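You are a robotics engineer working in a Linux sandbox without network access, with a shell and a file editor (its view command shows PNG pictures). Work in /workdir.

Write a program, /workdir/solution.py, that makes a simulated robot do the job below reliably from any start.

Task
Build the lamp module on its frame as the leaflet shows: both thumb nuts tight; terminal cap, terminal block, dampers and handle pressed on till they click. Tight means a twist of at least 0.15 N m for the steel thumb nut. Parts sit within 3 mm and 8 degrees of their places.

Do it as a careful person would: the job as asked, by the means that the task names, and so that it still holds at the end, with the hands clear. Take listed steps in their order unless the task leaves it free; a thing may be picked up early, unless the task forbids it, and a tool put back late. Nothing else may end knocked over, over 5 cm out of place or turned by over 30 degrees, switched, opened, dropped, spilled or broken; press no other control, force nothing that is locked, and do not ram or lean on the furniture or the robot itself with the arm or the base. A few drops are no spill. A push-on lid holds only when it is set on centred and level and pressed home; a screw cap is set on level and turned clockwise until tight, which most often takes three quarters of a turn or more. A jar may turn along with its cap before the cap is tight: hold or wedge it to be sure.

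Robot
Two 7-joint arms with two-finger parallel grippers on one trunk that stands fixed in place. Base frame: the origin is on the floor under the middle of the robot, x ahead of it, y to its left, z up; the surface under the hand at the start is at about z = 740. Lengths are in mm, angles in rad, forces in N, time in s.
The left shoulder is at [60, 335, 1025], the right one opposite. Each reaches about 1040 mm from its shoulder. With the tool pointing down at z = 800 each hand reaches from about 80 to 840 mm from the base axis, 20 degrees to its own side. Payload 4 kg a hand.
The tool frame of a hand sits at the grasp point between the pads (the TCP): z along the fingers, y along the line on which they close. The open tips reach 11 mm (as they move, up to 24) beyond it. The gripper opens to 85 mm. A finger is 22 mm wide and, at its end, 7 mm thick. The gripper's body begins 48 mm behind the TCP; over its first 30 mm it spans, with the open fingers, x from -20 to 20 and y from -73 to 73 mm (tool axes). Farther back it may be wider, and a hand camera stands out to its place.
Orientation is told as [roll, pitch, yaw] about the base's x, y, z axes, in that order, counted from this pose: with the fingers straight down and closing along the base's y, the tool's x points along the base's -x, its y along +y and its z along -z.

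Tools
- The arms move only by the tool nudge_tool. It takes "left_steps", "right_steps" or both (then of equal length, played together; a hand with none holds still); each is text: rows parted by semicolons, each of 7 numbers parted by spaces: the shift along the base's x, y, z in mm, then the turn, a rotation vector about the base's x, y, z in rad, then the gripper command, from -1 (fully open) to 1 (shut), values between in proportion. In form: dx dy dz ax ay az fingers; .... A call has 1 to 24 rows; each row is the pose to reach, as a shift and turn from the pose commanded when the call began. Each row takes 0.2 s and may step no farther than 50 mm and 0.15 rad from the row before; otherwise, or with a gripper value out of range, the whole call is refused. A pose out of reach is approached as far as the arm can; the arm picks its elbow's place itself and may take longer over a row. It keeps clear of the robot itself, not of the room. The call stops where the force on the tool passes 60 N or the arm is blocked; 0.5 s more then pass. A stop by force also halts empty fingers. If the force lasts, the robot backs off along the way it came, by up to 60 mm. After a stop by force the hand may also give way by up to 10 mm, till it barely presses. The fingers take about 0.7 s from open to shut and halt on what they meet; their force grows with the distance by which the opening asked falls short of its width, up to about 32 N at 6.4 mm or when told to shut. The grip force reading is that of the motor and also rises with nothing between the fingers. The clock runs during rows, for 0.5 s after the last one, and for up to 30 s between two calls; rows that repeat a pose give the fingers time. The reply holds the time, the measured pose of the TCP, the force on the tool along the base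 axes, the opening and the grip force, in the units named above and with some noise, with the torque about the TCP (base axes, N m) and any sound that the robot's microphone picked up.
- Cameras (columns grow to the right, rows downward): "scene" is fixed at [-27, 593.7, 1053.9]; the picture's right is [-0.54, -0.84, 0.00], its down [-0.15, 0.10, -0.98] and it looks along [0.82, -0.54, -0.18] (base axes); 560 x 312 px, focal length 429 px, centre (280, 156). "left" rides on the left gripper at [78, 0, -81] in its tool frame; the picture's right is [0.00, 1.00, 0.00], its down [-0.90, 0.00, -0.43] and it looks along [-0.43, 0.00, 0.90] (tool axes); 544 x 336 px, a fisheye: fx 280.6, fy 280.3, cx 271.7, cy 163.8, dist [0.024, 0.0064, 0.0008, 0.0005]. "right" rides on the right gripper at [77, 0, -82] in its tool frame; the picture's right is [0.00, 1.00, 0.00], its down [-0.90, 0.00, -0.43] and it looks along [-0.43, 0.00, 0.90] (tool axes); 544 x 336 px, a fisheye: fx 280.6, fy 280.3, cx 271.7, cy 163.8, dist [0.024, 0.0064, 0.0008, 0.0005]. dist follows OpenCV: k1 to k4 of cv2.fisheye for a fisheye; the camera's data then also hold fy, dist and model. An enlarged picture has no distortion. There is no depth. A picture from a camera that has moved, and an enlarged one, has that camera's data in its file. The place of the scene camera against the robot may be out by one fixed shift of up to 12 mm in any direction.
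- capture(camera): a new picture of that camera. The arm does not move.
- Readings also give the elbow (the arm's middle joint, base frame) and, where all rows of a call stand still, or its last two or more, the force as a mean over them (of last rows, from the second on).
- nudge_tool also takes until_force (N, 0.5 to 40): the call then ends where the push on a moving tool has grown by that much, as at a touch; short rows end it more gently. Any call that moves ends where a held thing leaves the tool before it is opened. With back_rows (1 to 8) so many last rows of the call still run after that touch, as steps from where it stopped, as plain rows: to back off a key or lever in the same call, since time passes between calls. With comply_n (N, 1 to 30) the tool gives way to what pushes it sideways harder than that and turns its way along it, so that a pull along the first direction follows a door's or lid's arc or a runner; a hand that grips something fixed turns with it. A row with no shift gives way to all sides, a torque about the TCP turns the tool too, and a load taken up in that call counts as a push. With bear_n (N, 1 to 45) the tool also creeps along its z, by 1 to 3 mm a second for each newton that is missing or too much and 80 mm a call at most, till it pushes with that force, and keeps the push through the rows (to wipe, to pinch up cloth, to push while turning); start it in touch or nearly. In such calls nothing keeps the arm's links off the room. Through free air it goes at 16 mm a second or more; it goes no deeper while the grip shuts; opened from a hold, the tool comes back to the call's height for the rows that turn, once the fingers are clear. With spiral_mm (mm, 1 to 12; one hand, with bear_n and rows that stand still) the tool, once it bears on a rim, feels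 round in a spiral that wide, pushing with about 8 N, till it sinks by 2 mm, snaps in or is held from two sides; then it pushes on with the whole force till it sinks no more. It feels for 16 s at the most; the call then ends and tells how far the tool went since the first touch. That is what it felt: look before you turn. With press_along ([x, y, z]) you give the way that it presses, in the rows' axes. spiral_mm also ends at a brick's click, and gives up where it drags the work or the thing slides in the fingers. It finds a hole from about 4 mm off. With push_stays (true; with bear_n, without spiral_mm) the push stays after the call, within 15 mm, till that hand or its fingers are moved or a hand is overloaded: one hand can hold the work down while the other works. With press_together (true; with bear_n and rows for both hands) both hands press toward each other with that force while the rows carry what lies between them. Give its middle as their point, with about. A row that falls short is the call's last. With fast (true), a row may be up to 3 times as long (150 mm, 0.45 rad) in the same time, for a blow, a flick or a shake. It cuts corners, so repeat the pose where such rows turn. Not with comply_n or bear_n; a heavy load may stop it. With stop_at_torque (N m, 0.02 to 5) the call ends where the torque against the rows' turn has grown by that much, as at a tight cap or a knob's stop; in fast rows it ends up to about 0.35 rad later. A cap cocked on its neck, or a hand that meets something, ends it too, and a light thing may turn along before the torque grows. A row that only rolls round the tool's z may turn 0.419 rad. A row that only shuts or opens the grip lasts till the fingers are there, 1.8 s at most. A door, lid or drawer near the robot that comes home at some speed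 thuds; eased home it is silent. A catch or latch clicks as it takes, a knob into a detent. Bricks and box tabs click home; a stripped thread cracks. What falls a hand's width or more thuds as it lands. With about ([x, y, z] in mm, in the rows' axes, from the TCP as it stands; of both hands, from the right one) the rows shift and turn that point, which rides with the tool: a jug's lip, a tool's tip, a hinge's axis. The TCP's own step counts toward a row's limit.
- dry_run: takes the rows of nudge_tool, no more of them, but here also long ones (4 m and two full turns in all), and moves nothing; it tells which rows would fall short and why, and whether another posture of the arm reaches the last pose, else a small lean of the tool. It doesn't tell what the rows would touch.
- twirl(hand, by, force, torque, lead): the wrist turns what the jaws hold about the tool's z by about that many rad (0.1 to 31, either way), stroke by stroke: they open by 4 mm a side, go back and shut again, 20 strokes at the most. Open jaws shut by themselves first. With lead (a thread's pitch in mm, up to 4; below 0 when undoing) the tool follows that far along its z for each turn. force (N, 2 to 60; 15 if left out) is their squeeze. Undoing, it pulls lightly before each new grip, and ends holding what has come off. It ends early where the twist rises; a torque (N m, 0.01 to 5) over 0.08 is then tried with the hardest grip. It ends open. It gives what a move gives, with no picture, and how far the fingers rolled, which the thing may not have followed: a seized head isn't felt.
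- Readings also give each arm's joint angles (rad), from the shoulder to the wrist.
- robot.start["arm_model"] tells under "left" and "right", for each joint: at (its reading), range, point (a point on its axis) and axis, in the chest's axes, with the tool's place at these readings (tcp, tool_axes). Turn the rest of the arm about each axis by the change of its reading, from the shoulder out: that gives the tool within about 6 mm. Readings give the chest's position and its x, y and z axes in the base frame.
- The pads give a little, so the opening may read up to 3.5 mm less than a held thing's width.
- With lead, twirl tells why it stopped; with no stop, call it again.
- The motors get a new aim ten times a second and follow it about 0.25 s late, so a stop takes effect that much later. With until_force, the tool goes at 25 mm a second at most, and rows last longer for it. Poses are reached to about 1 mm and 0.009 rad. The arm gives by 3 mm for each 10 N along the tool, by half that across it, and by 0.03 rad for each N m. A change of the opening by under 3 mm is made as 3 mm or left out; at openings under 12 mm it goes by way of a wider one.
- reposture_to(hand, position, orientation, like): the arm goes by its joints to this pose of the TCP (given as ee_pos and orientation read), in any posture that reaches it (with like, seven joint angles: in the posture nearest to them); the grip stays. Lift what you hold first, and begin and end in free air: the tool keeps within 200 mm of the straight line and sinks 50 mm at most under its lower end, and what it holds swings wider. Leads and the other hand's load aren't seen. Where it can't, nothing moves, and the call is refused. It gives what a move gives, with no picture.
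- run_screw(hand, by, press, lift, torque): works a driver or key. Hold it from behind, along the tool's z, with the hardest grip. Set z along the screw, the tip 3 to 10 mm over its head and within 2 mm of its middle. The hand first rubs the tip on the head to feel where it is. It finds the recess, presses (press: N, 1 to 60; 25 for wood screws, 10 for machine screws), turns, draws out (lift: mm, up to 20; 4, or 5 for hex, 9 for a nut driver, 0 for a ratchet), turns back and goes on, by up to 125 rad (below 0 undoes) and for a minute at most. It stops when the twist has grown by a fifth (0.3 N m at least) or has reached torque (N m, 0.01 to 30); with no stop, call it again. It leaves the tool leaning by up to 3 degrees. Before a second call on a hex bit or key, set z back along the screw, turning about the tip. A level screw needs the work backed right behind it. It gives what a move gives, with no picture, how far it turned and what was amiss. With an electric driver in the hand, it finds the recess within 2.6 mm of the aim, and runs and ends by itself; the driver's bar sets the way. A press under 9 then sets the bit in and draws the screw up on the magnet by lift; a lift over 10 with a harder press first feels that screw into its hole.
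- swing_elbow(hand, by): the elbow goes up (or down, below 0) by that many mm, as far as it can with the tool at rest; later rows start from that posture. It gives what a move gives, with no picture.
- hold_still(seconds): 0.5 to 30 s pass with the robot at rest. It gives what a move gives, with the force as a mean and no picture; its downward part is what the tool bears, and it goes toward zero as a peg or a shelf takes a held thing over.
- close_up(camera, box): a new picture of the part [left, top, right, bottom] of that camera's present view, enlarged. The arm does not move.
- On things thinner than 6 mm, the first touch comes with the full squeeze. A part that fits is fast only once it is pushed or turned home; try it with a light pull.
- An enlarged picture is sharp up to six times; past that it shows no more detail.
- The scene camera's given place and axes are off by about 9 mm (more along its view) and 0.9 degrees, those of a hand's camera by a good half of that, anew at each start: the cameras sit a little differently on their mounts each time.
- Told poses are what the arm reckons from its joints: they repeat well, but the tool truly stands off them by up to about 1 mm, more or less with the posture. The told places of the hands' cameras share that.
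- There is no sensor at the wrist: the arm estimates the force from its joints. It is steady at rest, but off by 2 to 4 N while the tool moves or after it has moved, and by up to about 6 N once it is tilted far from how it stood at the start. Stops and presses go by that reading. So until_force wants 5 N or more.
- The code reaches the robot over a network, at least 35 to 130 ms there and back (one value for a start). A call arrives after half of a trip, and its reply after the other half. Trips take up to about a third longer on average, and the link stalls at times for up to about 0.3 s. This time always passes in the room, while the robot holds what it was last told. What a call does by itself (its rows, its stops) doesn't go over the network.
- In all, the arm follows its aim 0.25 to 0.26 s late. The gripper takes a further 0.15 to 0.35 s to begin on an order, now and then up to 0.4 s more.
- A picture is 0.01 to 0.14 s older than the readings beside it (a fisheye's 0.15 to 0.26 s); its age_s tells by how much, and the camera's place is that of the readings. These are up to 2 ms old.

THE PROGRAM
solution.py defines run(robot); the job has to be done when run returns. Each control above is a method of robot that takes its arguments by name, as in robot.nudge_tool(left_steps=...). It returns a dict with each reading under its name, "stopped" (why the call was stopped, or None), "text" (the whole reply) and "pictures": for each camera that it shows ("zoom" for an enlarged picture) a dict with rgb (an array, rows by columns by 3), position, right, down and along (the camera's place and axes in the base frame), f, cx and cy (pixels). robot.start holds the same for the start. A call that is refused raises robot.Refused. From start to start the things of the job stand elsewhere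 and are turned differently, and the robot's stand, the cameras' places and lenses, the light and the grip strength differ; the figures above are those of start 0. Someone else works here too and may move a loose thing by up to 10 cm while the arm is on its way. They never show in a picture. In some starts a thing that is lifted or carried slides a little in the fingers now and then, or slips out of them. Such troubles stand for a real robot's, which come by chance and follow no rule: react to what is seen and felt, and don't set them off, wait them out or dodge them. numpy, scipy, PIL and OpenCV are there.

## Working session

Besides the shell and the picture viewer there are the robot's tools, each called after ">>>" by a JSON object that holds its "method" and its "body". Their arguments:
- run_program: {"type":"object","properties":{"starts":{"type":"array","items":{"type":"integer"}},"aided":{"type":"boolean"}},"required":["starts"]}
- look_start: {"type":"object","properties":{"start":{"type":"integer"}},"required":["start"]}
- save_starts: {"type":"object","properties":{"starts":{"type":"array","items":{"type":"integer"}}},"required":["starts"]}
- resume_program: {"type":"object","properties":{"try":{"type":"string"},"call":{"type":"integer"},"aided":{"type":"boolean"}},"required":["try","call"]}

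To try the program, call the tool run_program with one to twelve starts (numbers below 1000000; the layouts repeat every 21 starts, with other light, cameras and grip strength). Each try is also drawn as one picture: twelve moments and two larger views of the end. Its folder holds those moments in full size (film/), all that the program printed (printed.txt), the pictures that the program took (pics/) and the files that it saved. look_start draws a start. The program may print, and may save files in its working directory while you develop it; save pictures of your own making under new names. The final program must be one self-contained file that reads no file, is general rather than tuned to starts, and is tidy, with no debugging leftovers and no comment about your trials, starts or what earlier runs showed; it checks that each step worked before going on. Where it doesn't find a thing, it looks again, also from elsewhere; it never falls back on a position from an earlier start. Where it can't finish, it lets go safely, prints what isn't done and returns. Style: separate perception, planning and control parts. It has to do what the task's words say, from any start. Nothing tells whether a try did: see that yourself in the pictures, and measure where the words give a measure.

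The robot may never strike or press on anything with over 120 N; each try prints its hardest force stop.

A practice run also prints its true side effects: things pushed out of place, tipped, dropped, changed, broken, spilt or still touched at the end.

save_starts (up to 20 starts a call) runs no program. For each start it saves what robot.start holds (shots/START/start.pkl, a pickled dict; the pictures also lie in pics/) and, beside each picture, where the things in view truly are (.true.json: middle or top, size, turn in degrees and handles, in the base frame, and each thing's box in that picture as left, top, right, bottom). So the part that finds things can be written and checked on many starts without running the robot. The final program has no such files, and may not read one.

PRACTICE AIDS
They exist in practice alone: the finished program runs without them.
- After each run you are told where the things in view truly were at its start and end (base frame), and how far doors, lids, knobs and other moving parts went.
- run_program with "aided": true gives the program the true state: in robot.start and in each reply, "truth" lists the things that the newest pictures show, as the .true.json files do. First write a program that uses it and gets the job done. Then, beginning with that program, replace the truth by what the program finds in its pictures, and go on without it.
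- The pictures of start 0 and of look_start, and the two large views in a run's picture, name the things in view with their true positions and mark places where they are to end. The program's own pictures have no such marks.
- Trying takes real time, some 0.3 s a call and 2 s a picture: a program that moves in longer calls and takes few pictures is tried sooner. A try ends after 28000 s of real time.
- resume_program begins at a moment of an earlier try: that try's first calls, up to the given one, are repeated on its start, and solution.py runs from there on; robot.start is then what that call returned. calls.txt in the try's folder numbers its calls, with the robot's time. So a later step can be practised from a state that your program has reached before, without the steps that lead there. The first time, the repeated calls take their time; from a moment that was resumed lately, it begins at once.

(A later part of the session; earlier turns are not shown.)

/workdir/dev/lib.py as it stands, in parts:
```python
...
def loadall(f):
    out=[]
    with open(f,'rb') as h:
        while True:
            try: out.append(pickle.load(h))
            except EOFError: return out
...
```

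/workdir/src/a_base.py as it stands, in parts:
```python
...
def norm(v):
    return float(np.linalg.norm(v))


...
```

>>> {"method": "run_program", "body": {"starts": [21,24,36,8], "aided": true}}

```text
start 21: the program ran to its end; ended at 1459 s after 798 calls; force stops 0; side effects: none; picture: runs/016_start21/film.png
truly, at the start (base frame, mm): lamp frame middle [716.0, 59.0, 759.0], turned -100.0 degrees; front glass middle [590.0, 194.0, 745.0], turned -60.0 degrees; vent screen middle [732.0, -183.0, 762.0], turned 7.0 degrees; vent screen middle [736.0, -218.0, 762.0], turned 7.0 degrees; reflector lamp middle [688.0, 227.0, 768.0], turned -103.0 degrees; clamp plate middle [792.0, 351.0, 747.0], turned -57.0 degrees; air duct middle [740.0, -256.0, 764.0], turned 7.0 degrees; hour counter card middle [745.0, -292.0, 762.0], turned 7.0 degrees; steel thumb nut middle [537.0, 168.0, 755.0], turned -117.0 degrees; blue damper middle [576.0, -91.0, 748.0], turned -83.0 degrees; steel thumb nut middle [712.0, 386.0, 755.0], turned -94.0 degrees; blue damper middle [633.0, -126.0, 748.0], turned -124.0 degrees; terminal cap middle [845.0, 162.0, 748.0], turned -98.0 degrees; terminal block middle [803.0, -67.0, 752.0], turned -56.0 degrees; lamp handle middle [557.0, -155.0, 759.0], turned -74.0 degrees; slotted parts holder middle [738.0, -238.0, 748.0], turned -83.0 degrees
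truly, at the end (base frame, mm): lamp frame middle [691.0, 50.0, 759.0], turned -101.0 degrees; front glass middle [692.0, 54.0, 751.0], turned -101.0 degrees; vent screen middle [727.0, 47.0, 760.0], turned -101.0 degrees; vent screen middle [657.0, 60.0, 760.0], turned -101.0 degrees; reflector lamp middle [692.0, 54.0, 788.0], turned -11.0 degrees; clamp plate middle [691.0, 55.0, 774.0], turned -101.0 degrees; air duct middle [681.0, -1.0, 762.0], turned -12.0 degrees; hour counter card middle [658.0, -17.0, 760.0], turned -11.0 degrees; steel thumb nut middle [699.0, 91.0, 783.0], turned 35.0 degrees; blue damper middle [672.0, 113.0, 754.0], turned -20.0 degrees; steel thumb nut middle [684.0, 17.0, 784.0], turned -105.0 degrees; blue damper middle [733.0, 101.0, 754.0], turned -75.0 degrees; terminal cap middle [692.0, 54.0, 816.0], turned 176.0 degrees; terminal block middle [697.0, -25.0, 758.0], turned -101.0 degrees; lamp handle middle [705.0, 123.0, 766.0], turned -101.0 degrees; slotted parts holder middle [738.0, -238.0, 748.0], turned -83.0 degrees
damper: the damper is not down in its seat
damper: the damper is not down in its seat
The lamp module is built.

start 24: the program ran to its end; ended at 1204 s after 660 calls; force stops 0; side effects: none; picture: runs/016_start24/film.png
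truly, at the start (base frame, mm): lamp frame middle [682.0, 60.0, 759.0], turned -102.0 degrees; front glass middle [625.0, 231.0, 745.0], turned -62.0 degrees; vent screen middle [754.0, -183.0, 762.0], turned 13.0 degrees; vent screen middle [762.0, -217.0, 762.0], turned 13.0 degrees; reflector lamp middle [689.0, 198.0, 768.0], turned -92.0 degrees; clamp plate middle [713.0, 362.0, 747.0], turned -61.0 degrees; air duct middle [771.0, -254.0, 764.0], turned 13.0 degrees; hour counter card middle [779.0, -290.0, 762.0], turned 13.0 degrees; steel thumb nut middle [533.0, 267.0, 755.0], turned -69.0 degrees; blue damper middle [590.0, 6.0, 748.0], turned -70.0 degrees; steel thumb nut middle [629.0, 375.0, 755.0], turned -74.0 degrees; blue damper middle [545.0, -120.0, 748.0], turned -66.0 degrees; terminal cap middle [795.0, 149.0, 748.0], turned -104.0 degrees; terminal block middle [657.0, -76.0, 752.0], turned -109.0 degrees; lamp handle middle [628.0, -257.0, 759.0], turned -122.0 degrees; slotted parts holder middle [767.0, -236.0, 748.0], turned -77.0 degrees
truly, at the end (base frame, mm): lamp frame middle [676.0, 48.0, 759.0], turned -95.0 degrees; front glass middle [677.0, 52.0, 751.0], turned -95.0 degrees; vent screen middle [641.0, 54.0, 760.0], turned -94.0 degrees; vent screen middle [712.0, 49.0, 760.0], turned 85.0 degrees; reflector lamp middle [676.0, 51.0, 788.0], turned -95.0 degrees; clamp plate middle [676.0, 52.0, 774.0], turned -95.0 degrees; air duct middle [770.0, -254.0, 764.0], turned 14.0 degrees; hour counter card middle [779.0, -290.0, 762.0], turned 14.0 degrees; steel thumb nut middle [680.0, 89.0, 783.0], turned 91.0 degrees; blue damper middle [590.0, 6.0, 748.0], turned -70.0 degrees; steel thumb nut middle [673.0, 14.0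, 784.0], turned -42.0 degrees; blue damper middle [545.0, -120.0, 748.0], turned -66.0 degrees; terminal cap middle [744.0, -68.0, 748.0], turned -114.0 degrees; terminal block middle [657.0, -76.0, 752.0], turned -109.0 degrees; lamp handle middle [628.0, -257.0, 759.0], turned -122.0 degrees; slotted parts holder middle [766.0, -236.0, 748.0], turned -76.0 degrees
terminal cap: the terminal cap is not where it was
terminal cap: the terminal cap is not where it was
terminal cap: the terminal cap is not where it was
terminal cap: the terminal cap is not where it was
terminal cap: the terminal cap is not where it was
terminal cap: the terminal cap is not where it was
Not done: terminal cap, air duct, terminal block, hour counter card, damper, damper, handle

start 36: the program ran to its end; ended at 1191 s after 824 calls; force stops 0; side effects: none; picture: runs/016_start36/film.png
truly, at the start (base frame, mm): lamp frame middle [728.0, 59.0, 759.0], turned -59.0 degrees; front glass middle [608.0, 157.0, 745.0], turned -116.0 degrees; vent screen middle [751.0, -148.0, 762.0], turned 4.0 degrees; vent screen middle [754.0, -183.0, 762.0], turned 4.0 degrees; reflector lamp middle [752.0, 203.0, 768.0], turned -83.0 degrees; clamp plate middle [824.0, 321.0, 747.0], turned -111.0 degrees; air duct middle [757.0, -221.0, 764.0], turned 4.0 degrees; hour counter card middle [759.0, -258.0, 762.0], turned 4.0 degrees; steel thumb nut middle [529.0, 209.0, 755.0], turned -121.0 degrees; blue damper middle [569.0, 20.0, 748.0], turned -57.0 degrees; steel thumb nut middle [728.0, 381.0, 755.0], turned -117.0 degrees; blue damper middle [555.0, -122.0, 748.0], turned -101.0 degrees; terminal cap middle [698.0, 253.0, 748.0], turned -106.0 degrees; terminal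 block middle [799.0, -80.0, 752.0], turned -107.0 degrees; lamp handle middle [555.0, -215.0, 759.0], turned -110.0 degrees
truly, at the end (base frame, mm): lamp frame middle [700.0, 41.0, 759.0], turned -76.0 degrees; front glass middle [699.0, 44.0, 751.0], turned -76.0 degrees; vent screen middle [734.0, 53.0, 760.0], turned -76.0 degrees; vent screen middle [665.0, 35.0, 760.0], turned -76.0 degrees; reflector lamp middle [700.0, 44.0, 789.0], turned -76.0 degrees; clamp plate middle [699.0, 44.0, 775.0], turned 104.0 degrees; air duct middle [756.0, -221.0, 764.0], turned 4.0 degrees; hour counter card middle [759.0, -258.0, 762.0], turned 4.0 degrees; steel thumb nut middle [585.0, 173.0, 750.0], turned 72.0 degrees; blue damper middle [569.0, 20.0, 748.0], turned -57.0 degrees; steel thumb nut middle [691.0, 81.0, 783.0], turned 71.0 degrees; blue damper middle [555.0, -122.0, 748.0], turned -101.0 degrees; terminal cap middle [698.0, 253.0, 748.0], turned -106.0 degrees; terminal block middle [799.0, -80.0, 752.0], turned -107.0 degrees; lamp handle middle [555.0, -215.0, 759.0], turned -110.0 degrees; slotted parts holder middle [755.0, -203.0, 748.0], turned -86.0 degrees
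thumb nut: the fingers did not close on the thumb nut
thumb nut: no thumb nut is seen
thumb nut: no thumb nut is seen
thumb nut: no thumb nut is seen
thumb nut: no thumb nut is seen
thumb nut: no thumb nut is seen
thumb nut: no thumb nut is seen
Not done: thumb nut, terminal cap, air duct, terminal block, hour counter card, damper, damper, handle

start 8: the program ran to its end; ended at 1412 s after 770 calls; force stops 0; side effects: none; picture: runs/016_start8/film.png
truly, at the start (base frame, mm): lamp frame middle [741.0, 73.0, 759.0], turned -114.0 degrees; front glass middle [586.0, 152.0, 745.0], turned -120.0 degrees; vent screen middle [742.0, -170.0, 762.0], turned 1.0 degrees; vent screen middle [743.0, -205.0, 762.0], turned 1.0 degrees; reflector lamp middle [702.0, 220.0, 768.0], turned -108.0 degrees; clamp plate middle [750.0, 363.0, 747.0], turned -99.0 degrees; air duct middle [744.0, -243.0, 764.0], turned 1.0 degrees; hour counter card middle [745.0, -280.0, 762.0], turned 1.0 degrees; steel thumb nut middle [551.0, 271.0, 755.0], turned -114.0 degrees; blue damper middle [522.0, -3.0, 748.0], turned -75.0 degrees; steel thumb nut middle [684.0, 385.0, 755.0], turned -84.0 degrees; blue damper middle [631.0, -126.0, 748.0], turned -121.0 degrees; terminal cap middle [803.0, 265.0, 748.0], turned -127.0 degrees; terminal block middle [630.0, -33.0, 752.0], turned -67.0 degrees; lamp handle middle [628.0, -192.0, 759.0], turned -86.0 degrees; slotted parts holder middle [744.0, -225.0, 748.0], turned -89.0 degrees
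truly, at the end (base frame, mm): lamp frame middle [715.0, 72.0, 759.0], turned -96.0 degrees; front glass middle [715.0, 75.0, 751.0], turned -97.0 degrees; vent screen middle [680.0, 79.0, 760.0], turned -96.0 degrees; reflector lamp middle [715.0, 75.0, 788.0], turned -6.0 degrees; clamp plate middle [715.0, 76.0, 774.0], turned -96.0 degrees; air duct middle [709.0, 19.0, 762.0], turned -7.0 degrees; hour counter card middle [687.0, 2.0, 760.0], turned -6.0 degrees; steel thumb nut middle [719.0, 113.0, 783.0], turned 52.0 degrees; blue damper middle [690.0, 132.0, 754.0], turned -7.0 degrees; steel thumb nut middle [711.0, 37.0, 784.0], turned -70.0 degrees; blue damper middle [752.0, 125.0, 754.0], turned -67.0 degrees; terminal cap middle [715.0, 75.0, 816.0], turned 152.0 degrees; terminal block middle [727.0, -3.0, 759.0], turned -96.0 degrees; lamp handle middle [723.0, 145.0, 766.0], turned -96.0 degrees; slotted parts holder middle [743.0, -225.0, 748.0], turned -89.0 degrees
terminal block: the terminal block is not down in its seat
The lamp module is built.
```

```bash
cd /workdir && grep -v "fit@" runs/016_start21/log.txt | sed -n '/MOUNT.*thumb/,$p' | sed -e 's/the commanded pose now lies.*got//' -e 's/stopped in row/row/' -e 's/the force on the tool changed by as much as was asked;//' -e 's/the torque grew by the amount asked; the commanded pose[^'"'"'"]*//' | grep -v "load #" | cut -c1-230
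```

```text
MOUNT #220 t=313 thumb nut (-38.00 0.00 28.30 | 0.000 0.000 0.000)
  BRING #220 t=313 thumb nut (-38.00 0.00 28.30 | 0.000 0.000 0.000)
  GRIP #220 t=313 thumb nut(535.34 167.60 739.77 | 0.000 0.000 0.000) plan[left w22.6 tip[ 0.   0.  19.5] lean0.00 c1.1]
  INSERT #230 t=326 left (-38.00 0.00 28.30 | 0.000 0.000 0.000) (-38.00 0.00 28.30 | -0.000 0.000 3.142)
    line_up [0.01 0.14 0.39] -> [0.01 0.14 0.39] [-0.001 -0.004  0.004] in 0
      #241 t=341.0 l nudge {'until_force': 8} pos=[687.3, 93.0, 816.5] yaw=1.384 F=[-0.3, 0.1, 2.2] T=[-0.24, -0.25, 0.17] gap=22.9 ["row 16 (left hand):  the commanded pose now lies on the row's lin"]
    entered? True [0.08 4.79 0.  ]
  IN_SEAT #246 thumb nut (0.36 0.04 5.70 | 0.002 -0.001 -0.000)
    entered? True [0.36 5.7  0.  ]
  SCREW_DOWN #246 t=345 thumb nut(687.21 92.51 773.94 | -0.000 -0.000 -1.752) (-38.00 0.00 28.30 | 0.000 0.000 0.000)
      #251 t=361.4 r nudge {'until_force': 6} pos=[635.6, -23.7, 780.3] yaw=1.648 F=[0.5, 0.9, 1.5] T=[-0.08, 0.17, 0.38] gap=0.0 ["row 8 (right hand):  the commanded pose now lies on the row's lin"]
  IN_SEAT #256 thumb nut (0.09 0.01 5.24 | -0.000 -0.001 -0.000)
  IN_SEAT #269 thumb nut (0.25 0.15 4.08 | 0.001 0.002 0.000)
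  IN_SEAT #280 thumb nut (0.20 0.14 2.63 | 0.000 0.002 0.000)
  IN_SEAT #291 thumb nut (0.25 0.08 1.28 | 0.000 0.001 0.000)
  IN_SEAT #298 thumb nut (0.26 0.16 0.57 | 0.001 0.001 0.000)
  IN_SEAT #305 thumb nut (0.27 0.22 0.41 | 0.000 0.003 0.000)
      #307 t=572.4 l nudge {'stop_at_torque': 0.3} pos=[688.6, 95.4, 812.4] yaw=1.747 F=[2.4, 2.1, 0.3] T=[-0.4, -0.08, 0.01] gap=22.9 ['row 6 (left hand): ']
  IN_SEAT #312 thumb nut (0.18 -0.16 0.10 | -0.005 -0.001 -0.000)
      #314 t=580.8 l nudge {'stop_at_torque': 0.3} pos=[688.6, 95.3, 811.3] yaw=1.875 F=[1.5, 1.1, -0.9] T=[-0.34, -0.17, -0.17] gap=21.1 ['row 4 (left hand): ']
  IN_SEAT #319 thumb nut (0.24 -0.15 0.16 | -0.003 -0.001 -0.000)
      #321 t=588.7 l nudge {'stop_at_torque': 0.3} pos=[688.6, 95.7, 810.9] yaw=1.796 F=[2.2, 1.7, -0.4] T=[-0.3, 0.09, -0.29] gap=21.1 ['row 6 (left hand): ']
MOUNT #327 t=601 thumb nut (38.00 0.00 28.30 | 0.000 0.000 0.000)
  BRING #327 t=601 thumb nut (38.00 0.00 28.30 | 0.000 0.000 0.000)
  GRIP #327 t=601 thumb nut(710.82 385.20 739.86 | -0.000 0.000 -0.000) plan[left w22.6 tip[ 0.  0. 18.] lean0.00 c1.2]
  INSERT #338 t=619 left (38.00 0.00 28.30 | 0.000 0.000 0.000) (38.00 0.00 28.30 | 0.000 0.000 3.142)
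    line_up [ 0.58 -0.3   0.41] -> [-0.22  0.    0.41] [-0.002 -0.    -0.001] in 3
      #352 t=642.0 l nudge {'until_force': 8} pos=[675.7, 20.3, 815.1] yaw=1.402 F=[0.5, 2.0, 1.9] T=[-0.49, 0.07, -0.1] gap=22.9 ["row 17 (left hand):  the commanded pose now lies on the row's lin"]
    entered? True [0.18 4.71 0.  ]
  IN_SEAT #357 thumb nut (-0.11 0.02 4.79 | -0.003 -0.002 -0.000)
    entered? True [0.11 4.79 0.  ]
  SCREW_DOWN #357 t=647 thumb nut(675.58 20.79 773.38 | -0.000 0.004 -1.742) (38.00 0.00 28.30 | 0.000 0.000 0.000)
      #362 t=661.8 l nudge {'until_force': 6} pos=[696.7, 141.2, 769.8] yaw=-1.743 F=[-0.4, 0.6, 1.4] T=[-0.08, -0.4, 0.08] gap=0.0 ["row 8 (left hand):  the commanded pose now lies on the row's line"]
  IN_SEAT #368 thumb nut (-0.05 -0.08 5.22 | 0.002 -0.002 0.000)
  IN_SEAT #381 thumb nut (-0.18 -0.16 3.83 | 0.002 -0.002 0.000)
  IN_SEAT #392 thumb nut (-0.27 -0.03 2.61 | 0.000 -0.001 0.000)
  IN_SEAT #403 thumb nut (-0.21 -0.10 1.21 | 0.000 -0.001 0.000)
  IN_SEAT #410 thumb nut (-0.15 -0.14 0.49 | 0.002 -0.001 0.000)
      #412 t=861.7 r nudge {'stop_at_torque': 0.3} pos=[676.2, 21.6, 812.3] yaw=-1.452 F=[1.1, 1.4, 0.3] T=[0.0, 0.04, -0.03] gap=21.6 ['row 8 (right hand): ']
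  IN_SEAT #417 thumb nut (-0.05 0.02 0.33 | 0.002 -0.001 0.000)
      #419 t=870.5 r nudge {'stop_at_torque': 0.3} pos=[676.6, 20.4, 812.1] yaw=-1.456 F=[1.3, 1.1, -0.1] T=[0.01, 0.03, 0.05] gap=21.6 ['row 8 (right hand): ']
  IN_SEAT #424 thumb nut (-0.01 0.02 0.34 | 0.002 0.000 0.000)
      #426 t=879.5 r nudge {'stop_at_torque': 0.3} pos=[676.6, 20.7, 812.3] yaw=-1.448 F=[0.7, 1.7, -0.2] T=[-0.15, 0.12, 0.08] gap=21.1 ['row 8 (right hand): ']
MOUNT #432 t=892 terminal cap (0.00 0.00 68.00 | 0.000 0.000 0.000)
  BRING #432 t=892 terminal cap (0.00 0.00 68.00 | 0.000 0.000 0.000)
  GRIP #432 t=892 terminal cap(843.76 161.95 739.92 | -0.000 -0.000 -0.000) plan[left w16 tip[-4.   0.   7.5] lean0.36 c2.3]
  INSERT #443 t=908 left (0.00 0.00 68.00 | 0.000 0.000 0.000) (0.00 0.00 68.00 | 0.000 -0.000 3.142)
    line_up [-0.53  0.1   0.01] -> [-0.13  0.   -0.19] [ 0.001 -0.004  0.006] in 1
      #456 t=927.8 l nudge {'until_force': 8} pos=[683.5, 62.0, 838.9] yaw=1.407 F=[0.5, 0.4, 1.8] T=[-0.19, -0.18, -0.04] gap=16.1 ["row 18 (left hand):  the commanded pose now lies on the row's lin"]
    entered? True [0.42 1.09 0.01]
  IN_SEAT #461 terminal cap (0.13 0.03 1.04 | -0.006 -0.002 -0.000)
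    entered? True [0.14 1.04 0.01]
  PRESS_HOME #461 t=932 left terminal cap(682.05 57.54 809.24 | 0.000 0.006 -1.743) (0.00 0.00 68.00 | 0.000 0.000 0.000)
    line_up [ 0.35  0.46 -0.48] -> [-0.05 -0.04  0.02] [ 0.     0.    -0.005] in 1
      #467 t=946.5 l nudge {'until_force': 28} pos=[682.3, 57.1, 846.4] yaw=1.838 F=[-6.6, 6.1, 23.4] T=[-0.3, 0.27, 0.04] gap=0.0 ['heard: snap']
  IN_SEAT #472 terminal cap (0.36 -0.17 -0.46 | -0.006 -0.001 -0.000)
MOUNT #472 t=953 air duct (56.00 0.00 6.00 | 0.000 0.000 1.571)
  BRING #472 t=953 air duct (56.00 0.00 6.00 | 0.000 0.000 1.571)
  GRIP #472 t=953 air duct(740.26 -255.52 747.85 | 0.000 -0.000 0.122) plan[right w44 tip[ 0. -8. 13.] lean0.00 c1.5]
  INSERT #482 t=970 right (56.00 0.00 6.00 | 0.000 0.000 1.571) (56.00 0.00 6.00 | -0.000 0.000 1.571)
    line_up [ 0.19 -0.25 -0.17] -> [-0.11  0.05 -0.37] [ 0.001 -0.003 -0.002] in 1
      #494 t=988.9 r nudge {'until_force': 8} pos=[674.1, -4.3, 788.2] yaw=-1.74 F=[0.9, 0.5, 0.1] T=[0.24, 0.08, 0.33] gap=44.0 ["row 12 (right hand):  the commanded pose now lies on the row's li"]
    entered? True [0.31 7.32 0.  ]
  IN_SEAT #499 air duct (0.30 -0.06 -0.22 | 0.001 -0.000 -0.006)
    entered? True [ 0.3  -0.22  0.01]
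MOUNT #499 t=993 terminal block (76.00 20.00 6.00 | 0.000 0.000 0.000)
  BRING #499 t=993 terminal block (76.00 20.00 6.00 | 0.000 0.000 0.000)
  GRIP #499 t=993 terminal block(801.59 -66.55 739.62 | -0.000 0.000 2.129) plan[left w24 tip[-8.   0.  18.5] lean0.45 c4.7]
  INSERT #509 t=1011 left (76.00 20.00 6.00 | 0.000 0.000 0.000) (76.00 20.00 6.00 | 0.000 -0.000 3.142)
    line_up [ 0.12  0.13 -0.14] -> [ 0.12  0.13 -0.14] [ 0.006 -0.005 -0.002] in 0
      #520 t=1027.6 l nudge {'until_force': 8} pos=[691.2, -18.5, 787.1] yaw=1.402 F=[-1.4, 0.7, -1.0] T=[-0.29, -0.26, 0.01] gap=24.0 ["row 17 (left hand):  the commanded pose now lies on the row's lin"]
    entered? True [0.75 0.68 0.01]
  IN_SEAT #525 terminal block (0.03 0.29 0.65 | 0.001 -0.001 0.003)
    entered? True [0.29 0.65 0.  ]
  PRESS_HOME #525 t=1032 left terminal block(690.57 -21.02 747.11 | 0.000 0.001 -1.741) (76.00 20.00 6.00 | 0.000 0.000 0.000)
    line_up [ 0.44 -0.25 -0.37] -> [-0.06 -0.05  0.53] [-0.007 -0.004 -0.005] in 3
      #536 t=1059.6 l nudge {} pos=[696.9, -24.8, 812.0] yaw=2.623 F=[1.7, 1.8, -1.7] T=[-0.55, 0.04, -0.24] gap=0.0 ['heard: snap']
  IN_SEAT #539 terminal block (-0.19 -0.25 0.91 | 0.004 0.003 -0.002)
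MOUNT #539 t=1061 hour counter card (76.00 -20.00 6.00 | 0.000 0.000 1.571)
  BRING #539 t=1061 hour counter card (76.00 -20.00 6.00 | 0.000 0.000 1.571)
  GRIP #539 t=1061 hour counter card(744.74 -292.49 747.83 | -0.000 -0.000 0.118) plan[right w5.5 tip[14.  0. 12.] lean0.00 c4.3]
  INSERT #549 t=1077 right (76.00 -20.00 6.00 | 0.000 0.000 1.571) (76.00 -20.00 6.00 | -0.000 0.000 -1.571)
    line_up [ 0.49 -0.05  0.35] -> [-0.01 -0.75  0.65] [-0.001  0.003 -0.004] in 3
      #563 t=1101.0 r nudge {'until_force': 8} pos=[637.5, -12.7, 782.3] yaw=2.985 F=[0.8, 1.0, 1.1] T=[0.0, 0.12, 0.32] gap=4.8 ["row 20 (right hand):  the commanded pose now lies on the row's li"]
    entered? True [0.21 0.39 0.01]
  IN_SEAT #568 hour counter card (0.39 0.08 0.38 | 0.011 0.000 0.001)
    entered? True [0.4  0.38 0.01]
MOUNT #568 t=1105 damper (-54.00 -31.00 6.00 | 0.000 0.000 0.000)
  BRING #568 t=1105 damper (-54.00 -31.00 6.00 | 0.000 0.000 0.000)
  GRIP #568 t=1105 damper(575.53 -90.12 739.73 | -0.000 0.000 0.000) plan[left w15 tip[0. 0. 6.] lean0.00 c3.1]
  INSERT #578 t=1128 left (-54.00 -31.00 6.00 | 0.000 0.000 0.000) (-54.00 -31.00 6.00 | 0.000 -0.000 -2.618)
    line_up [ 0.62 -0.07 -0.39] -> [-0.08  0.63  0.01] [-0.005 -0.    -0.002] in 3
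      #592 t=1151.8 l nudge {'until_force': 8} pos=[663.2, 113.9, 776.3] yaw=1.929 F=[0.5, 2.0, 2.2] T=[-0.56, -0.18, 0.12] gap=14.7 ["row 20 (left hand):  the commanded pose now lies on the row's lin"]
    entered? True [0.46 0.91 0.  ]
  IN_SEAT #597 damper (0.57 -0.06 2.33 | 0.002 0.002 0.000)
    entered? True [0.57 2.33 0.  ]
  PRESS_HOME #597 t=1156 left damper(662.51 114.01 748.56 | 0.002 -0.002 -1.738) (-54.00 -31.00 6.00 | 0.000 0.000 0.000)
    line_up [ 0.57 -0.13 -0.48] -> [-0.23 -0.63 -0.48] [ 0.002  0.006 -0.002] in 3
  IN_SEAT #611 damper (-0.09 0.04 1.67 | -0.000 0.000 0.000)
!! TROUBLE #611 in mount: the damper is not down in its seat
  CLEAR_HANDS #611 t=1182
SURVEY #612 t=1185
    seen frame 685,56; holder 738,-239; damper 664,115; damper 633,-126; handle 557,-155 missing []
MOUNT #646 t=1224 damper (-54.00 -31.00 6.00 | 0.000 0.000 0.000)
    entered? True [0.83 1.75 0.  ]
  IN_SEAT #648 damper (0.02 -0.09 2.15 | -0.003 0.004 -0.000)
    entered? True [0.09 2.15 0.  ]
  PRESS_HOME #648 t=1224 left damper(664.19 114.26 748.11 | 0.004 0.002 -1.742) (-54.00 -31.00 6.00 | 0.000 0.000 0.000)
    line_up [-0.61  0.12 -0.03] -> [ 0.09 -0.28 -0.23] [-0.002 -0.001  0.006] in 3
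      #657 t=1245.3 l nudge {'until_force': 28} pos=[663.4, 120.4, 785.9] yaw=1.827 F=[-8.8, 4.9, 26.6] T=[-0.4, -0.14, -0.12] gap=0.0 ['heard: snap']
  IN_SEAT #662 damper (0.12 0.20 0.28 | 0.002 0.002 0.000)
MOUNT #662 t=1252 damper (-54.00 31.00 6.00 | 0.000 0.000 0.000)
  BRING #662 t=1252 damper (-54.00 31.00 6.00 | 0.000 0.000 0.000)
  GRIP #662 t=1252 damper(632.98 -126.16 739.97 | 0.000 -0.000 -0.000) plan[left w15 tip[-6.   0.   7.5] lean0.18 c3.6]
  INSERT #672 t=1268 left (-54.00 31.00 6.00 | 0.000 0.000 0.000) (-54.00 31.00 6.00 | -0.000 -0.000 -0.785)
    line_up [ 0.29  0.65 -0.4 ] -> [ 0.29 -0.25 -0.  ] [-0.003  0.     0.006] in 3
      #686 t=1291.2 l nudge {'until_force': 8} pos=[729.3, 104.2, 778.4] yaw=-2.536 F=[0.2, 2.5, 2.0] T=[-0.58, -0.22, 0.0] gap=14.7 ["row 19 (left hand):  the commanded pose now lies on the row's lin"]
    entered? True [0.17 1.19 0.  ]
  IN_SEAT #691 damper (0.01 0.21 1.43 | 0.007 -0.002 0.000)
    entered? True [0.21 1.43 0.01]
  PRESS_HOME #691 t=1296 left damper(727.35 103.07 747.47 | -0.003 -0.007 -1.745) (-54.00 31.00 6.00 | 0.000 0.000 0.000)
    line_up [ 0.26  0.2  -0.09] -> [ 0.06 -0.3   0.11] [-0.007 -0.002 -0.005] in 3
  IN_SEAT #705 damper (-0.14 -0.18 1.88 | -0.001 -0.001 0.000)
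!! TROUBLE #705 in mount: the damper is not down in its seat
  CLEAR_HANDS #705 t=1321
SURVEY #706 t=1324
    seen frame 688,55; holder 738,-238; damper 728,102; handle 557,-155 missing []
MOUNT #739 t=1361 damper (-54.00 31.00 6.00 | 0.000 0.000 0.000)
    entered? True [0.61 2.   0.  ]
  IN_SEAT #741 damper (0.08 -0.26 1.75 | -0.001 0.003 -0.000)
    entered? True [0.27 1.75 0.  ]
  PRESS_HOME #741 t=1361 left damper(728.18 101.78 747.76 | 0.003 -0.000 -1.754) (-54.00 31.00 6.00 | 0.000 0.000 0.000)
    line_up [ 0.33 -0.01  1.02] -> [-0.07  0.69 -0.18] [-0.001 -0.004 -0.001] in 3
      #751 t=1384.5 l nudge {'until_force': 40} pos=[736.5, 105.4, 785.7] yaw=-2.618 F=[-13.2, 7.3, 40.0] T=[-0.48, 0.57, -0.28] gap=0.0 ['heard: snap']
  IN_SEAT #755 damper (-0.13 -0.03 0.68 | -0.001 0.000 0.000)
MOUNT #755 t=1388 handle (-70.00 0.00 6.00 | 0.000 0.000 0.000)
  BRING #755 t=1388 handle (-70.00 0.00 6.00 | 0.000 0.000 0.000)
  GRIP #755 t=1388 handle(556.71 -155.28 739.90 | 0.000 -0.000 1.856) plan[left w46 tip[ 0.  0. 28.] lean0.09 c1.7]
  INSERT #765 t=1403 left (-70.00 0.00 6.00 | 0.000 0.000 0.000) (-70.00 -0.00 6.00 | -0.000 -0.000 3.142)
    line_up [0.49 0.7  0.31] -> [-0.31  0.3   0.11] [ 0.005 -0.005  0.007] in 3
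      #779 t=1426.9 l nudge {'until_force': 8} pos=[703.8, 124.6, 796.1] yaw=1.375 F=[-0.4, 0.7, 0.6] T=[-0.23, -0.25, -0.09] gap=46.0 ["row 20 (left hand):  the commanded pose now lies on the row's lin"]
    entered? True [0.56 1.43 0.01]
  IN_SEAT #784 handle (0.41 -0.27 1.27 | -0.000 0.001 -0.005)
    entered? True [0.49 1.27 0.01]
  PRESS_HOME #784 t=1431 left handle(702.68 122.36 747.84 | 0.001 -0.001 -1.765) (-70.00 0.00 6.00 | 0.000 0.000 0.000)
    line_up [ 0.42 -0.06  0.21] -> [-0.08 -0.06  0.11] [ 0.  0. -0.] in 1
      #792 t=1449.9 l nudge {'until_force': 40} pos=[704.4, 122.4, 807.7] yaw=1.833 F=[-12.1, 7.1, 41.6] T=[-0.1, 0.52, 0.1] gap=0.0 ['heard: snap']
  IN_SEAT #796 handle (0.18 -0.14 0.24 | 0.001 0.001 0.002)
  FINISH #796 t=1453
  CLEAR_HANDS #796 t=1453
```

View /workdir/runs/016_start21/film.png

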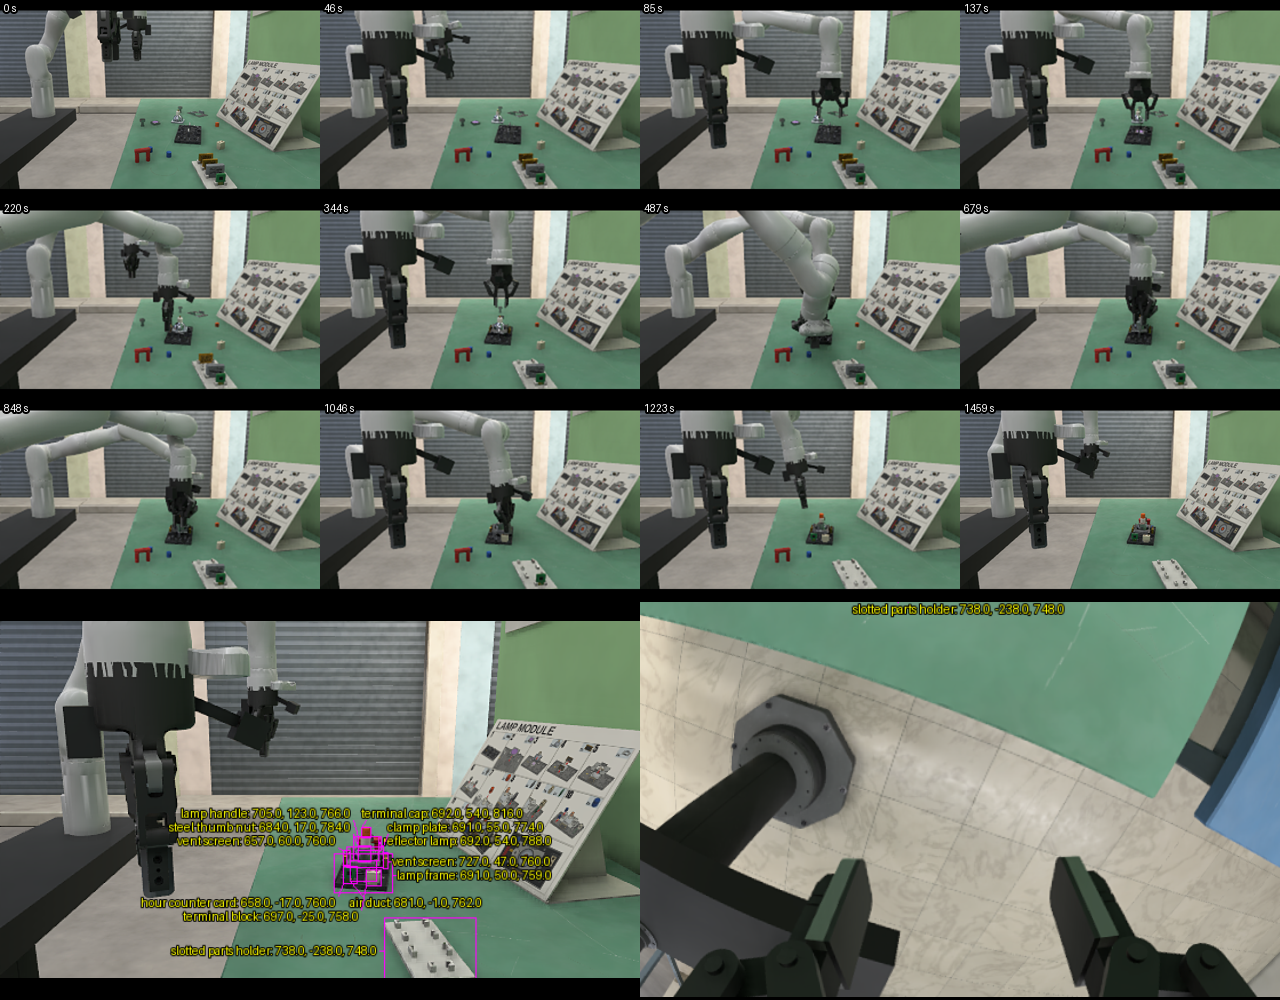

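```bash
cd /workdir && cat > dev/calls.sh <<'EOF'
#!/bin/bash
# calls.sh run from to
awk -v a=$2 -v b=$3 '{n=substr($1,2)+0; if(n>=a&&n<=b) print}' runs/$1/all.txt | sed -e 's/the commanded pose now lies[^"]*//' -e 's/stopped in row/row/' -e 's/the force on the tool changed by as much as was asked;/F/' -e 's/ nudge / /' -e "s/'until_force'/uf/" -e 's/ T=\[[^]]*\]//' | cut -c1-${4:-170}
EOF
cat > dev/log.sh <<'EOF'
#!/bin/bash
grep -v "fit@" runs/$1/log.txt | sed -e 's/the commanded pose now lies[^"]*//' -e 's/stopped in row/row/' -e 's/the force on the tool changed by as much as was asked;/F/' -e 's/ nudge / /' -e "s/'until_force'/uf/" -e 's/ T=\[[^]]*\]//' | cut -c1-${2:-200}
EOF
chmod +x dev/*.sh; dev/calls.sh 016_start21 465 470; echo; dev/calls.sh 016_start21 531 537; echo; dev/calls.sh 016_start21 604 609; echo;  dev/calls.sh 016_start21 655 660; echo; dev/calls.sh 016_start21 698 703; echo; dev/calls.sh 016_start21 748 753; echo; dev/calls.sh 016_start21 789 794; grep -h heard runs/016_start8/all.txt | cut -c1-200
```

```text
#465 t=940.6 l {} pos=[682.0, 57.5, 851.6] yaw=1.838 F=[1.0, 2.0, 0.9] gap=0.0 []
#466 t=943.6 l {uf: 15} pos=[682.4, 57.3, 847.5] yaw=1.838 F=[-1.7, 3.6, 11.1] gap=0.0 []
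#467 t=946.5 l {uf: 28} pos=[682.3, 57.1, 846.4] yaw=1.838 F=[-6.6, 6.1, 23.4] gap=0.0 ['heard: snap']
#468 t=949.9 l {uf: 40} pos=[683.0, 57.0, 846.2] yaw=1.838 F=[-11.6, 7.8, 40.5] gap=0.0 []
#469 t=952.0 l {} pos=[682.0, 57.3, 864.5] yaw=1.838 F=[0.8, 1.4, -0.8] gap=0.0 []
#470 t=953.1 l hold_ {'seconds': 0.5} pos=[682.0, 57.5, 864.3] yaw=1.838 F=[0.9, 1.3, -0.8] gap=0.0 []

#531 t=1046.2 l {} pos=[697.5, -24.3, 798.9] yaw=2.616 F=[1.0, 1.2, 0.2] gap=0.0 []
#532 t=1048.2 l {} pos=[696.8, -24.7, 799.4] yaw=2.622 F=[0.9, 0.6, 0.4] gap=0.0 []
#533 t=1051.1 l {uf: 15} pos=[697.6, -25.3, 794.8] yaw=2.622 F=[-0.4, 0.3, 9.1] gap=0.0 []
#534 t=1053.9 l {uf: 28} pos=[698.3, -25.5, 794.9] yaw=2.621 F=[-4.3, 3.3, 21.5] gap=0.0 []
#535 t=1057.4 l {uf: 40} pos=[699.2, -25.8, 794.4] yaw=2.623 F=[-11.7, 7.7, 38.7] gap=0.0 []
#536 t=1059.6 l {} pos=[696.9, -24.8, 812.0] yaw=2.623 F=[1.7, 1.8, -1.7] gap=0.0 ['heard: snap']
#537 t=1060.7 l hold_ {'seconds': 0.5} pos=[696.8, -24.7, 811.9] yaw=2.623 F=[1.8, 1.8, -1.6] gap=0.0 []

#604 t=1168.8 l {} pos=[660.4, 120.4, 791.8] yaw=1.835 F=[1.9, 1.6, 2.6] gap=0.0 []
#605 t=1171.9 l {uf: 15} pos=[661.5, 120.2, 787.2] yaw=1.834 F=[0.3, 2.9, 11.8] gap=0.0 []
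#606 t=1174.9 l {uf: 28} pos=[661.9, 119.6, 786.4] yaw=1.834 F=[-6.3, 5.0, 27.5] gap=0.0 []
#607 t=1178.5 l {uf: 40} pos=[662.9, 119.6, 786.3] yaw=1.834 F=[-13.4, 8.6, 47.3] gap=0.0 []
#608 t=1180.6 l {} pos=[660.2, 120.8, 803.6] yaw=1.835 F=[1.6, 1.6, -0.3] gap=0.0 []
#609 t=1181.7 l hold_ {'seconds': 0.5} pos=[660.2, 120.8, 803.7] yaw=1.835 F=[1.8, 1.5, -0.1] gap=0.0 []

#655 t=1239.2 l {} pos=[662.4, 121.0, 791.6] yaw=1.827 F=[1.4, 0.7, 1.1] gap=0.0 []
#656 t=1242.4 l {uf: 15} pos=[663.1, 120.8, 787.1] yaw=1.827 F=[-2.4, 2.1, 11.7] gap=0.0 []
#657 t=1245.3 l {uf: 28} pos=[663.4, 120.4, 785.9] yaw=1.827 F=[-8.8, 4.9, 26.6] gap=0.0 ['heard: snap']
#658 t=1248.9 l {uf: 40} pos=[664.3, 120.4, 785.9] yaw=1.827 F=[-15.5, 8.1, 46.0] gap=0.0 []
#659 t=1251.1 l {} pos=[662.2, 121.3, 803.3] yaw=1.828 F=[0.6, 2.2, -2.0] gap=0.0 []
#660 t=1252.1 l hold_ {'seconds': 0.5} pos=[662.2, 121.3, 803.1] yaw=1.828 F=[0.6, 2.0, -2.0] gap=0.0 []

#698 t=1307.7 l {} pos=[733.7, 106.4, 791.3] yaw=-2.614 F=[1.5, 0.8, 1.3] gap=0.0 []
#699 t=1310.9 l {uf: 15} pos=[733.9, 106.2, 787.0] yaw=-2.614 F=[-2.6, 2.6, 10.1] gap=0.0 []
#700 t=1313.9 l {uf: 28} pos=[735.1, 106.0, 786.4] yaw=-2.614 F=[-7.3, 3.7, 24.3] gap=0.0 []
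#701 t=1317.4 l {uf: 40} pos=[735.8, 105.6, 786.2] yaw=-2.616 F=[-13.8, 6.4, 41.4] gap=0.0 []
#702 t=1319.6 l {} pos=[733.7, 107.2, 803.3] yaw=-2.614 F=[2.0, 0.1, -1.3] gap=0.0 []
#703 t=1320.7 l hold_ {'seconds': 0.5} pos=[733.7, 107.1, 803.4] yaw=-2.614 F=[1.9, 0.1, -1.2] gap=0.0 []

#748 t=1374.8 l {} pos=[734.4, 106.1, 791.3] yaw=-2.617 F=[0.8, 1.4, 1.9] gap=0.0 []
#749 t=1378.0 l {uf: 15} pos=[735.3, 105.4, 786.9] yaw=-2.616 F=[-0.9, 3.1, 9.7] gap=0.0 []
#750 t=1380.9 l {uf: 28} pos=[736.3, 105.6, 786.6] yaw=-2.616 F=[-5.6, 5.4, 22.7] gap=0.0 []
#751 t=1384.5 l {uf: 40} pos=[736.5, 105.4, 785.7] yaw=-2.618 F=[-13.2, 7.3, 40.0] gap=0.0 ['heard: snap']
#752 t=1386.6 l {} pos=[734.5, 105.6, 803.2] yaw=-2.618 F=[0.7, 2.2, -1.7] gap=0.0 []
#753 t=1387.7 l hold_ {'seconds': 0.5} pos=[734.4, 105.8, 802.8] yaw=-2.616 F=[0.7, 2.2, -1.5] gap=0.0 []

#789 t=1440.4 l {} pos=[702.6, 122.3, 813.4] yaw=1.833 F=[1.6, 2.6, -0.1] gap=0.0 []
#790 t=1443.4 l {uf: 15} pos=[703.8, 122.5, 808.9] yaw=1.833 F=[-0.3, 2.4, 9.0] gap=0.0 []
#791 t=1446.3 l {uf: 28} pos=[704.9, 122.8, 808.9] yaw=1.834 F=[-3.5, 4.1, 22.3] gap=0.0 []
#792 t=1449.9 l {uf: 40} pos=[704.4, 122.4, 807.7] yaw=1.833 F=[-12.1, 7.1, 41.6] gap=0.0 ['heard: snap']
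#793 t=1452.1 l {} pos=[701.8, 122.6, 825.5] yaw=1.831 F=[1.7, 1.5, -2.9] gap=0.0 []
#794 t=1453.1 l hold_ {'seconds': 0.5} pos=[702.0, 122.6, 825.7] yaw=1.832 F=[1.6, 1.6, -3.0] gap=0.0 []
#487 t=981.5 l nudge {'until_force': 28} pos=[710.1, 68.3, 848.6] yaw=1.831 F=[-4.0, 1.4, 22.1] T=[0.5, 0.15, -0.09] gap=0.0 ['heard: snap']
#681 t=1270.6 l nudge {'until_force': 28} pos=[681.6, 138.0, 786.7] yaw=2.096 F=[-7.4, 1.6, 26.8] T=[0.19, 0.18, 0.04] gap=0.0 ['heard: snap']
#722 t=1334.3 l nudge {'until_force': 28} pos=[754.3, 132.3, 786.7] yaw=-2.359 F=[-10.2, 2.5, 20.7] T=[0.51, 0.01, -0.11] gap=0.0 ['heard: snap']
#765 t=1405.8 l nudge {} pos=[721.1, 144.1, 824.1] yaw=1.834 F=[1.6, -2.9, -1.9] T=[0.49, 0.23, 0.01] gap=0.0 ['heard: snap']
```

```bash
cd /workdir && dev/log.sh 016_start24 | sed -n '/MOUNT.*cap/,$p' | head -30; grep "fit@.* cap" runs/016_start24/log.txt; dev/log.sh 016_start36 | grep -B6 -A6 -m1 TROUBLE; cat > dev/moves.py <<'EOF'
# things that jumped between successive truths while not near a hand's action
exec(open('/workdir/dev/lib.py').read())
for run in sys.argv[1:]:
    T=loadall(f'/workdir/runs/{run}/truths.pkl')
    print(run,len(T),list(T[0][1][0].keys()) if run==sys.argv[1] else '')
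    last={}
    for n,things in T:
        for t in things:
            if t['name'] in('terminal cap','lamp frame','front glass','reflector lamp','clamp plate','air duct','hour counter card','terminal block','lamp handle','slotted parts holder'):
                c=np.array(t['centre']); l=last.get(t['name'])
                if l is not None and norm(c[:2]-l[1][:2])>8 and abs(c[2]-l[1][2])<8 : print('  ',t['name'],l[0],l[1],'->',n,c,t.get('tilt'))
                last[t['name']]=(n,c)
EOF
python3 dev/moves.py 016_start21 016_start24 016_start36 016_start8
```

```text
MOUNT #434 t=912 terminal cap (0.00 0.00 68.00 | 0.000 0.000 0.000)
  BRING #434 t=912 terminal cap (0.00 0.00 68.00 | 0.000 0.000 0.000)
  GRIP #434 t=912 terminal cap(795.52 150.04 740.09 | -0.000 0.000 -0.000) plan[left w16 tip[-6.   0.   4.5] lean0.18 c1.8]
    load #445 (-6.28 -0.35 27.60 | 0.171 0.015 0.177)
  INSERT #445 t=928 left (0.00 0.00 68.00 | 0.000 0.000 0.000) (0.00 -0.00 68.00 | 0.000 -0.000 -2.880)
    load #449 (-7.91 -0.13 30.46 | 0.086 0.007 0.165)
    load #454 (-7.91 -0.04 30.46 | 0.085 0.000 0.003)
    line_up [ 0.69  0.29 -0.34] -> [-0.01 -0.51  0.16] [-0.002 -0.    -0.006] in 3
      #460 t=950.8 l {uf: 8} pos=[675.9, 44.6, 843.4] yaw=1.494 F=[-3.4, -0.4, 1.6] gap=16.0 ["row 16 (left hand): F "]
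    entered? True [0.8  4.57 0.  ]
!! TROUBLE #465 in see_in_seat: the terminal cap is not where it was
  CLEAR_HANDS #465 t=955
SURVEY #465 t=955
    seen frame 677,52; holder 765,-235; card 778,-288; duct 770,-252; damper 591,6; handle 627,-257; damper 545,-119; block 657,-75; cap 745,-66 missing []
MOUNT #499 t=996 terminal cap (0.00 0.00 68.00 | 0.000 0.000 0.000)
  BRING #499 t=996 terminal cap (0.00 0.00 68.00 | 0.000 0.000 0.000)
  GRIP #499 t=996 terminal cap(744.93 -66.29 740.01 | 0.000 0.000 -0.000) plan[right w16 tip[-2.   0.   4.5] lean0.18 c1.7]
!! TROUBLE #504 in grip: the terminal cap is not where it was
  CLEAR_HANDS #504 t=1006
SURVEY #505 t=1009
    seen frame 677,52; holder 765,-235; card 778,-288; duct 770,-252; damper 591,6; handle 627,-257; damper 545,-119; block 657,-75; cap 745,-66 missing []
MOUNT #538 t=1044 terminal cap (0.00 0.00 68.00 | 0.000 0.000 0.000)
  BRING #538 t=1044 terminal cap (0.00 0.00 68.00 | 0.000 0.000 0.000)
  GRIP #538 t=1044 terminal cap(745.00 -66.47 739.98 | 0.000 0.000 -0.000) plan[right w16 tip[-2.   0.   4.5] lean0.18 c1.7]
!! TROUBLE #543 in grip: the terminal cap is not where it was
  CLEAR_HANDS #543 t=1055
SURVEY #544 t=1057
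    seen frame 677,52; holder 765,-235; card 778,-288; duct 770,-252; damper 591,6; handle 627,-257; damper 545,-119; block 657,-75; cap 745,-66 missing []
MOUNT #576 t=1092 terminal cap (0.00 0.00 68.00 | 0.000 0.000 0.000)
  BRING #576 t=1092 terminal cap (0.00 0.00 68.00 | 0.000 0.000 0.000)
      fit@440 cap (795.29 149.44 740.04 | -0.000 -0.000 2.880) d=[-0.23 -0.59 -0.05] turn=[ 0. -0.  0.] s=0.95
      fit@445 cap (795.20 149.13 740.00 | -0.015 -0.019 2.881) d=[ 0.08  0.34 -0.04] turn=[ 0.012 -0.013 -0.   ] s=0.69
      fit@449 cap (675.77 52.34 839.90 | 0.010 -0.002 1.755) d=[-0.15  0.15 -0.07] turn=[0.002 0.005 0.002] s=0.71
      fit@449 cap (675.44 53.24 836.88 | -0.002 0.086 1.755) d=[-0.49  1.04 -3.09] turn=[-0.086 -0.008  0.002] s=0.87
      fit@454 cap (676.79 50.75 818.83 | 0.008 0.002 1.486) d=[-0.08  0.01 -0.01] turn=[ 0.     0.007 -0.   ] s=0.88
      fit@454 cap (676.81 50.93 818.33 | 0.010 0.021 1.485) d=[-0.07  0.19 -0.5 ] turn=[-0.019  0.008 -0.   ] s=0.89
      fit@465 cap (675.76 50.69 809.59 | -0.012 0.007 -1.653) d=[-0.79 -0.23 -2.65] turn=[-0.002 -0.012 -0.   ] s=0.16
      fit@504 cap (743.05 -66.90 740.12 | -0.001 0.000 3.142) d=[-1.88 -0.61  0.11] turn=[-0.    -0.001  0.   ] s=0.25
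      fit@543 cap (742.85 -66.93 740.09 | -0.001 0.000 3.142) d=[-2.15 -0.46  0.11] turn=[-0.    -0.001  0.   ] s=0.24
      fit@581 cap (743.20 -66.57 740.08 | -0.000 0.001 3.142) d=[-1.67 -0.25  0.05] turn=[-0.001 -0.    -0.   ] s=0.24
      fit@619 cap (743.05 -66.73 740.14 | -0.000 0.001 3.142) d=[-1.91 -0.43  0.1 ] turn=[-0. -0.  0.] s=0.25
      fit@658 cap (743.07 -66.94 740.09 | -0.000 0.000 3.142) d=[-1.87 -0.44  0.05] turn=[-0.    -0.001 -0.   ] s=0.24
    entered? True [0.37 5.99 0.01]
  IN_SEAT #210 clamp plate (0.27 0.10 -0.23 | 0.009 0.003 0.001)
    entered? True [ 0.29 -0.23  0.01]
MOUNT #210 t=311 thumb nut (-38.00 0.00 28.30 | 0.000 0.000 0.000)
  BRING #210 t=311 thumb nut (-38.00 0.00 28.30 | 0.000 0.000 0.000)
  GRIP #210 t=311 thumb nut(529.52 209.16 739.81 | -0.000 -0.000 0.000) plan[left w22.6 tip[ 0.   0.  19.5] lean0.00 c1.1]
!! TROUBLE #218 in grip: the fingers did not close on the thumb nut
  CLEAR_HANDS #218 t=323
SURVEY #219 t=326
    seen frame 699,41; holder 755,-203; card 759,-257; duct 756,-221; damper 569,20; damper 555,-122; cap 698,252; handle 555,-215; block 799,-80; nut 729,381 missing ['thumb nut']
    seen frame 699,41; holder 755,-203; card 759,-257; duct 756,-221; damper 569,20; cap 698,252; damper 555,-122; handle 555,-215; block 799,-80; nut 729,381 missing ['thumb nut']
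MOUNT #303 t=420 thumb nut (-38.00 0.00 28.30 | 0.000 0.000 0.000)
  BRING #303 t=420 thumb nut (-38.00 0.00 28.30 | 0.000 0.000 0.000)
016_start21 798 ['name', 'centre', 'size', 'yaw', 'tilt', 'foot_top_z']
   lamp frame 69 [716.  59. 759.] -> 70 [681.  52. 759.] 0
016_start24 660 
   lamp frame 62 [682.  60. 759.] -> 63 [675.  46. 759.] 0
   terminal cap 461 [752. -49. 748.] -> 462 [744. -68. 748.] 90
016_start36 824 
   lamp frame 61 [728.  59. 759.] -> 62 [699.  38. 760.] 0
   clamp plate 195 [746. 156. 849.] -> 196 [699.  42. 849.] 1
016_start8 770 
   lamp frame 63 [741.  72. 759.] -> 64 [707.  73. 759.] 0
```

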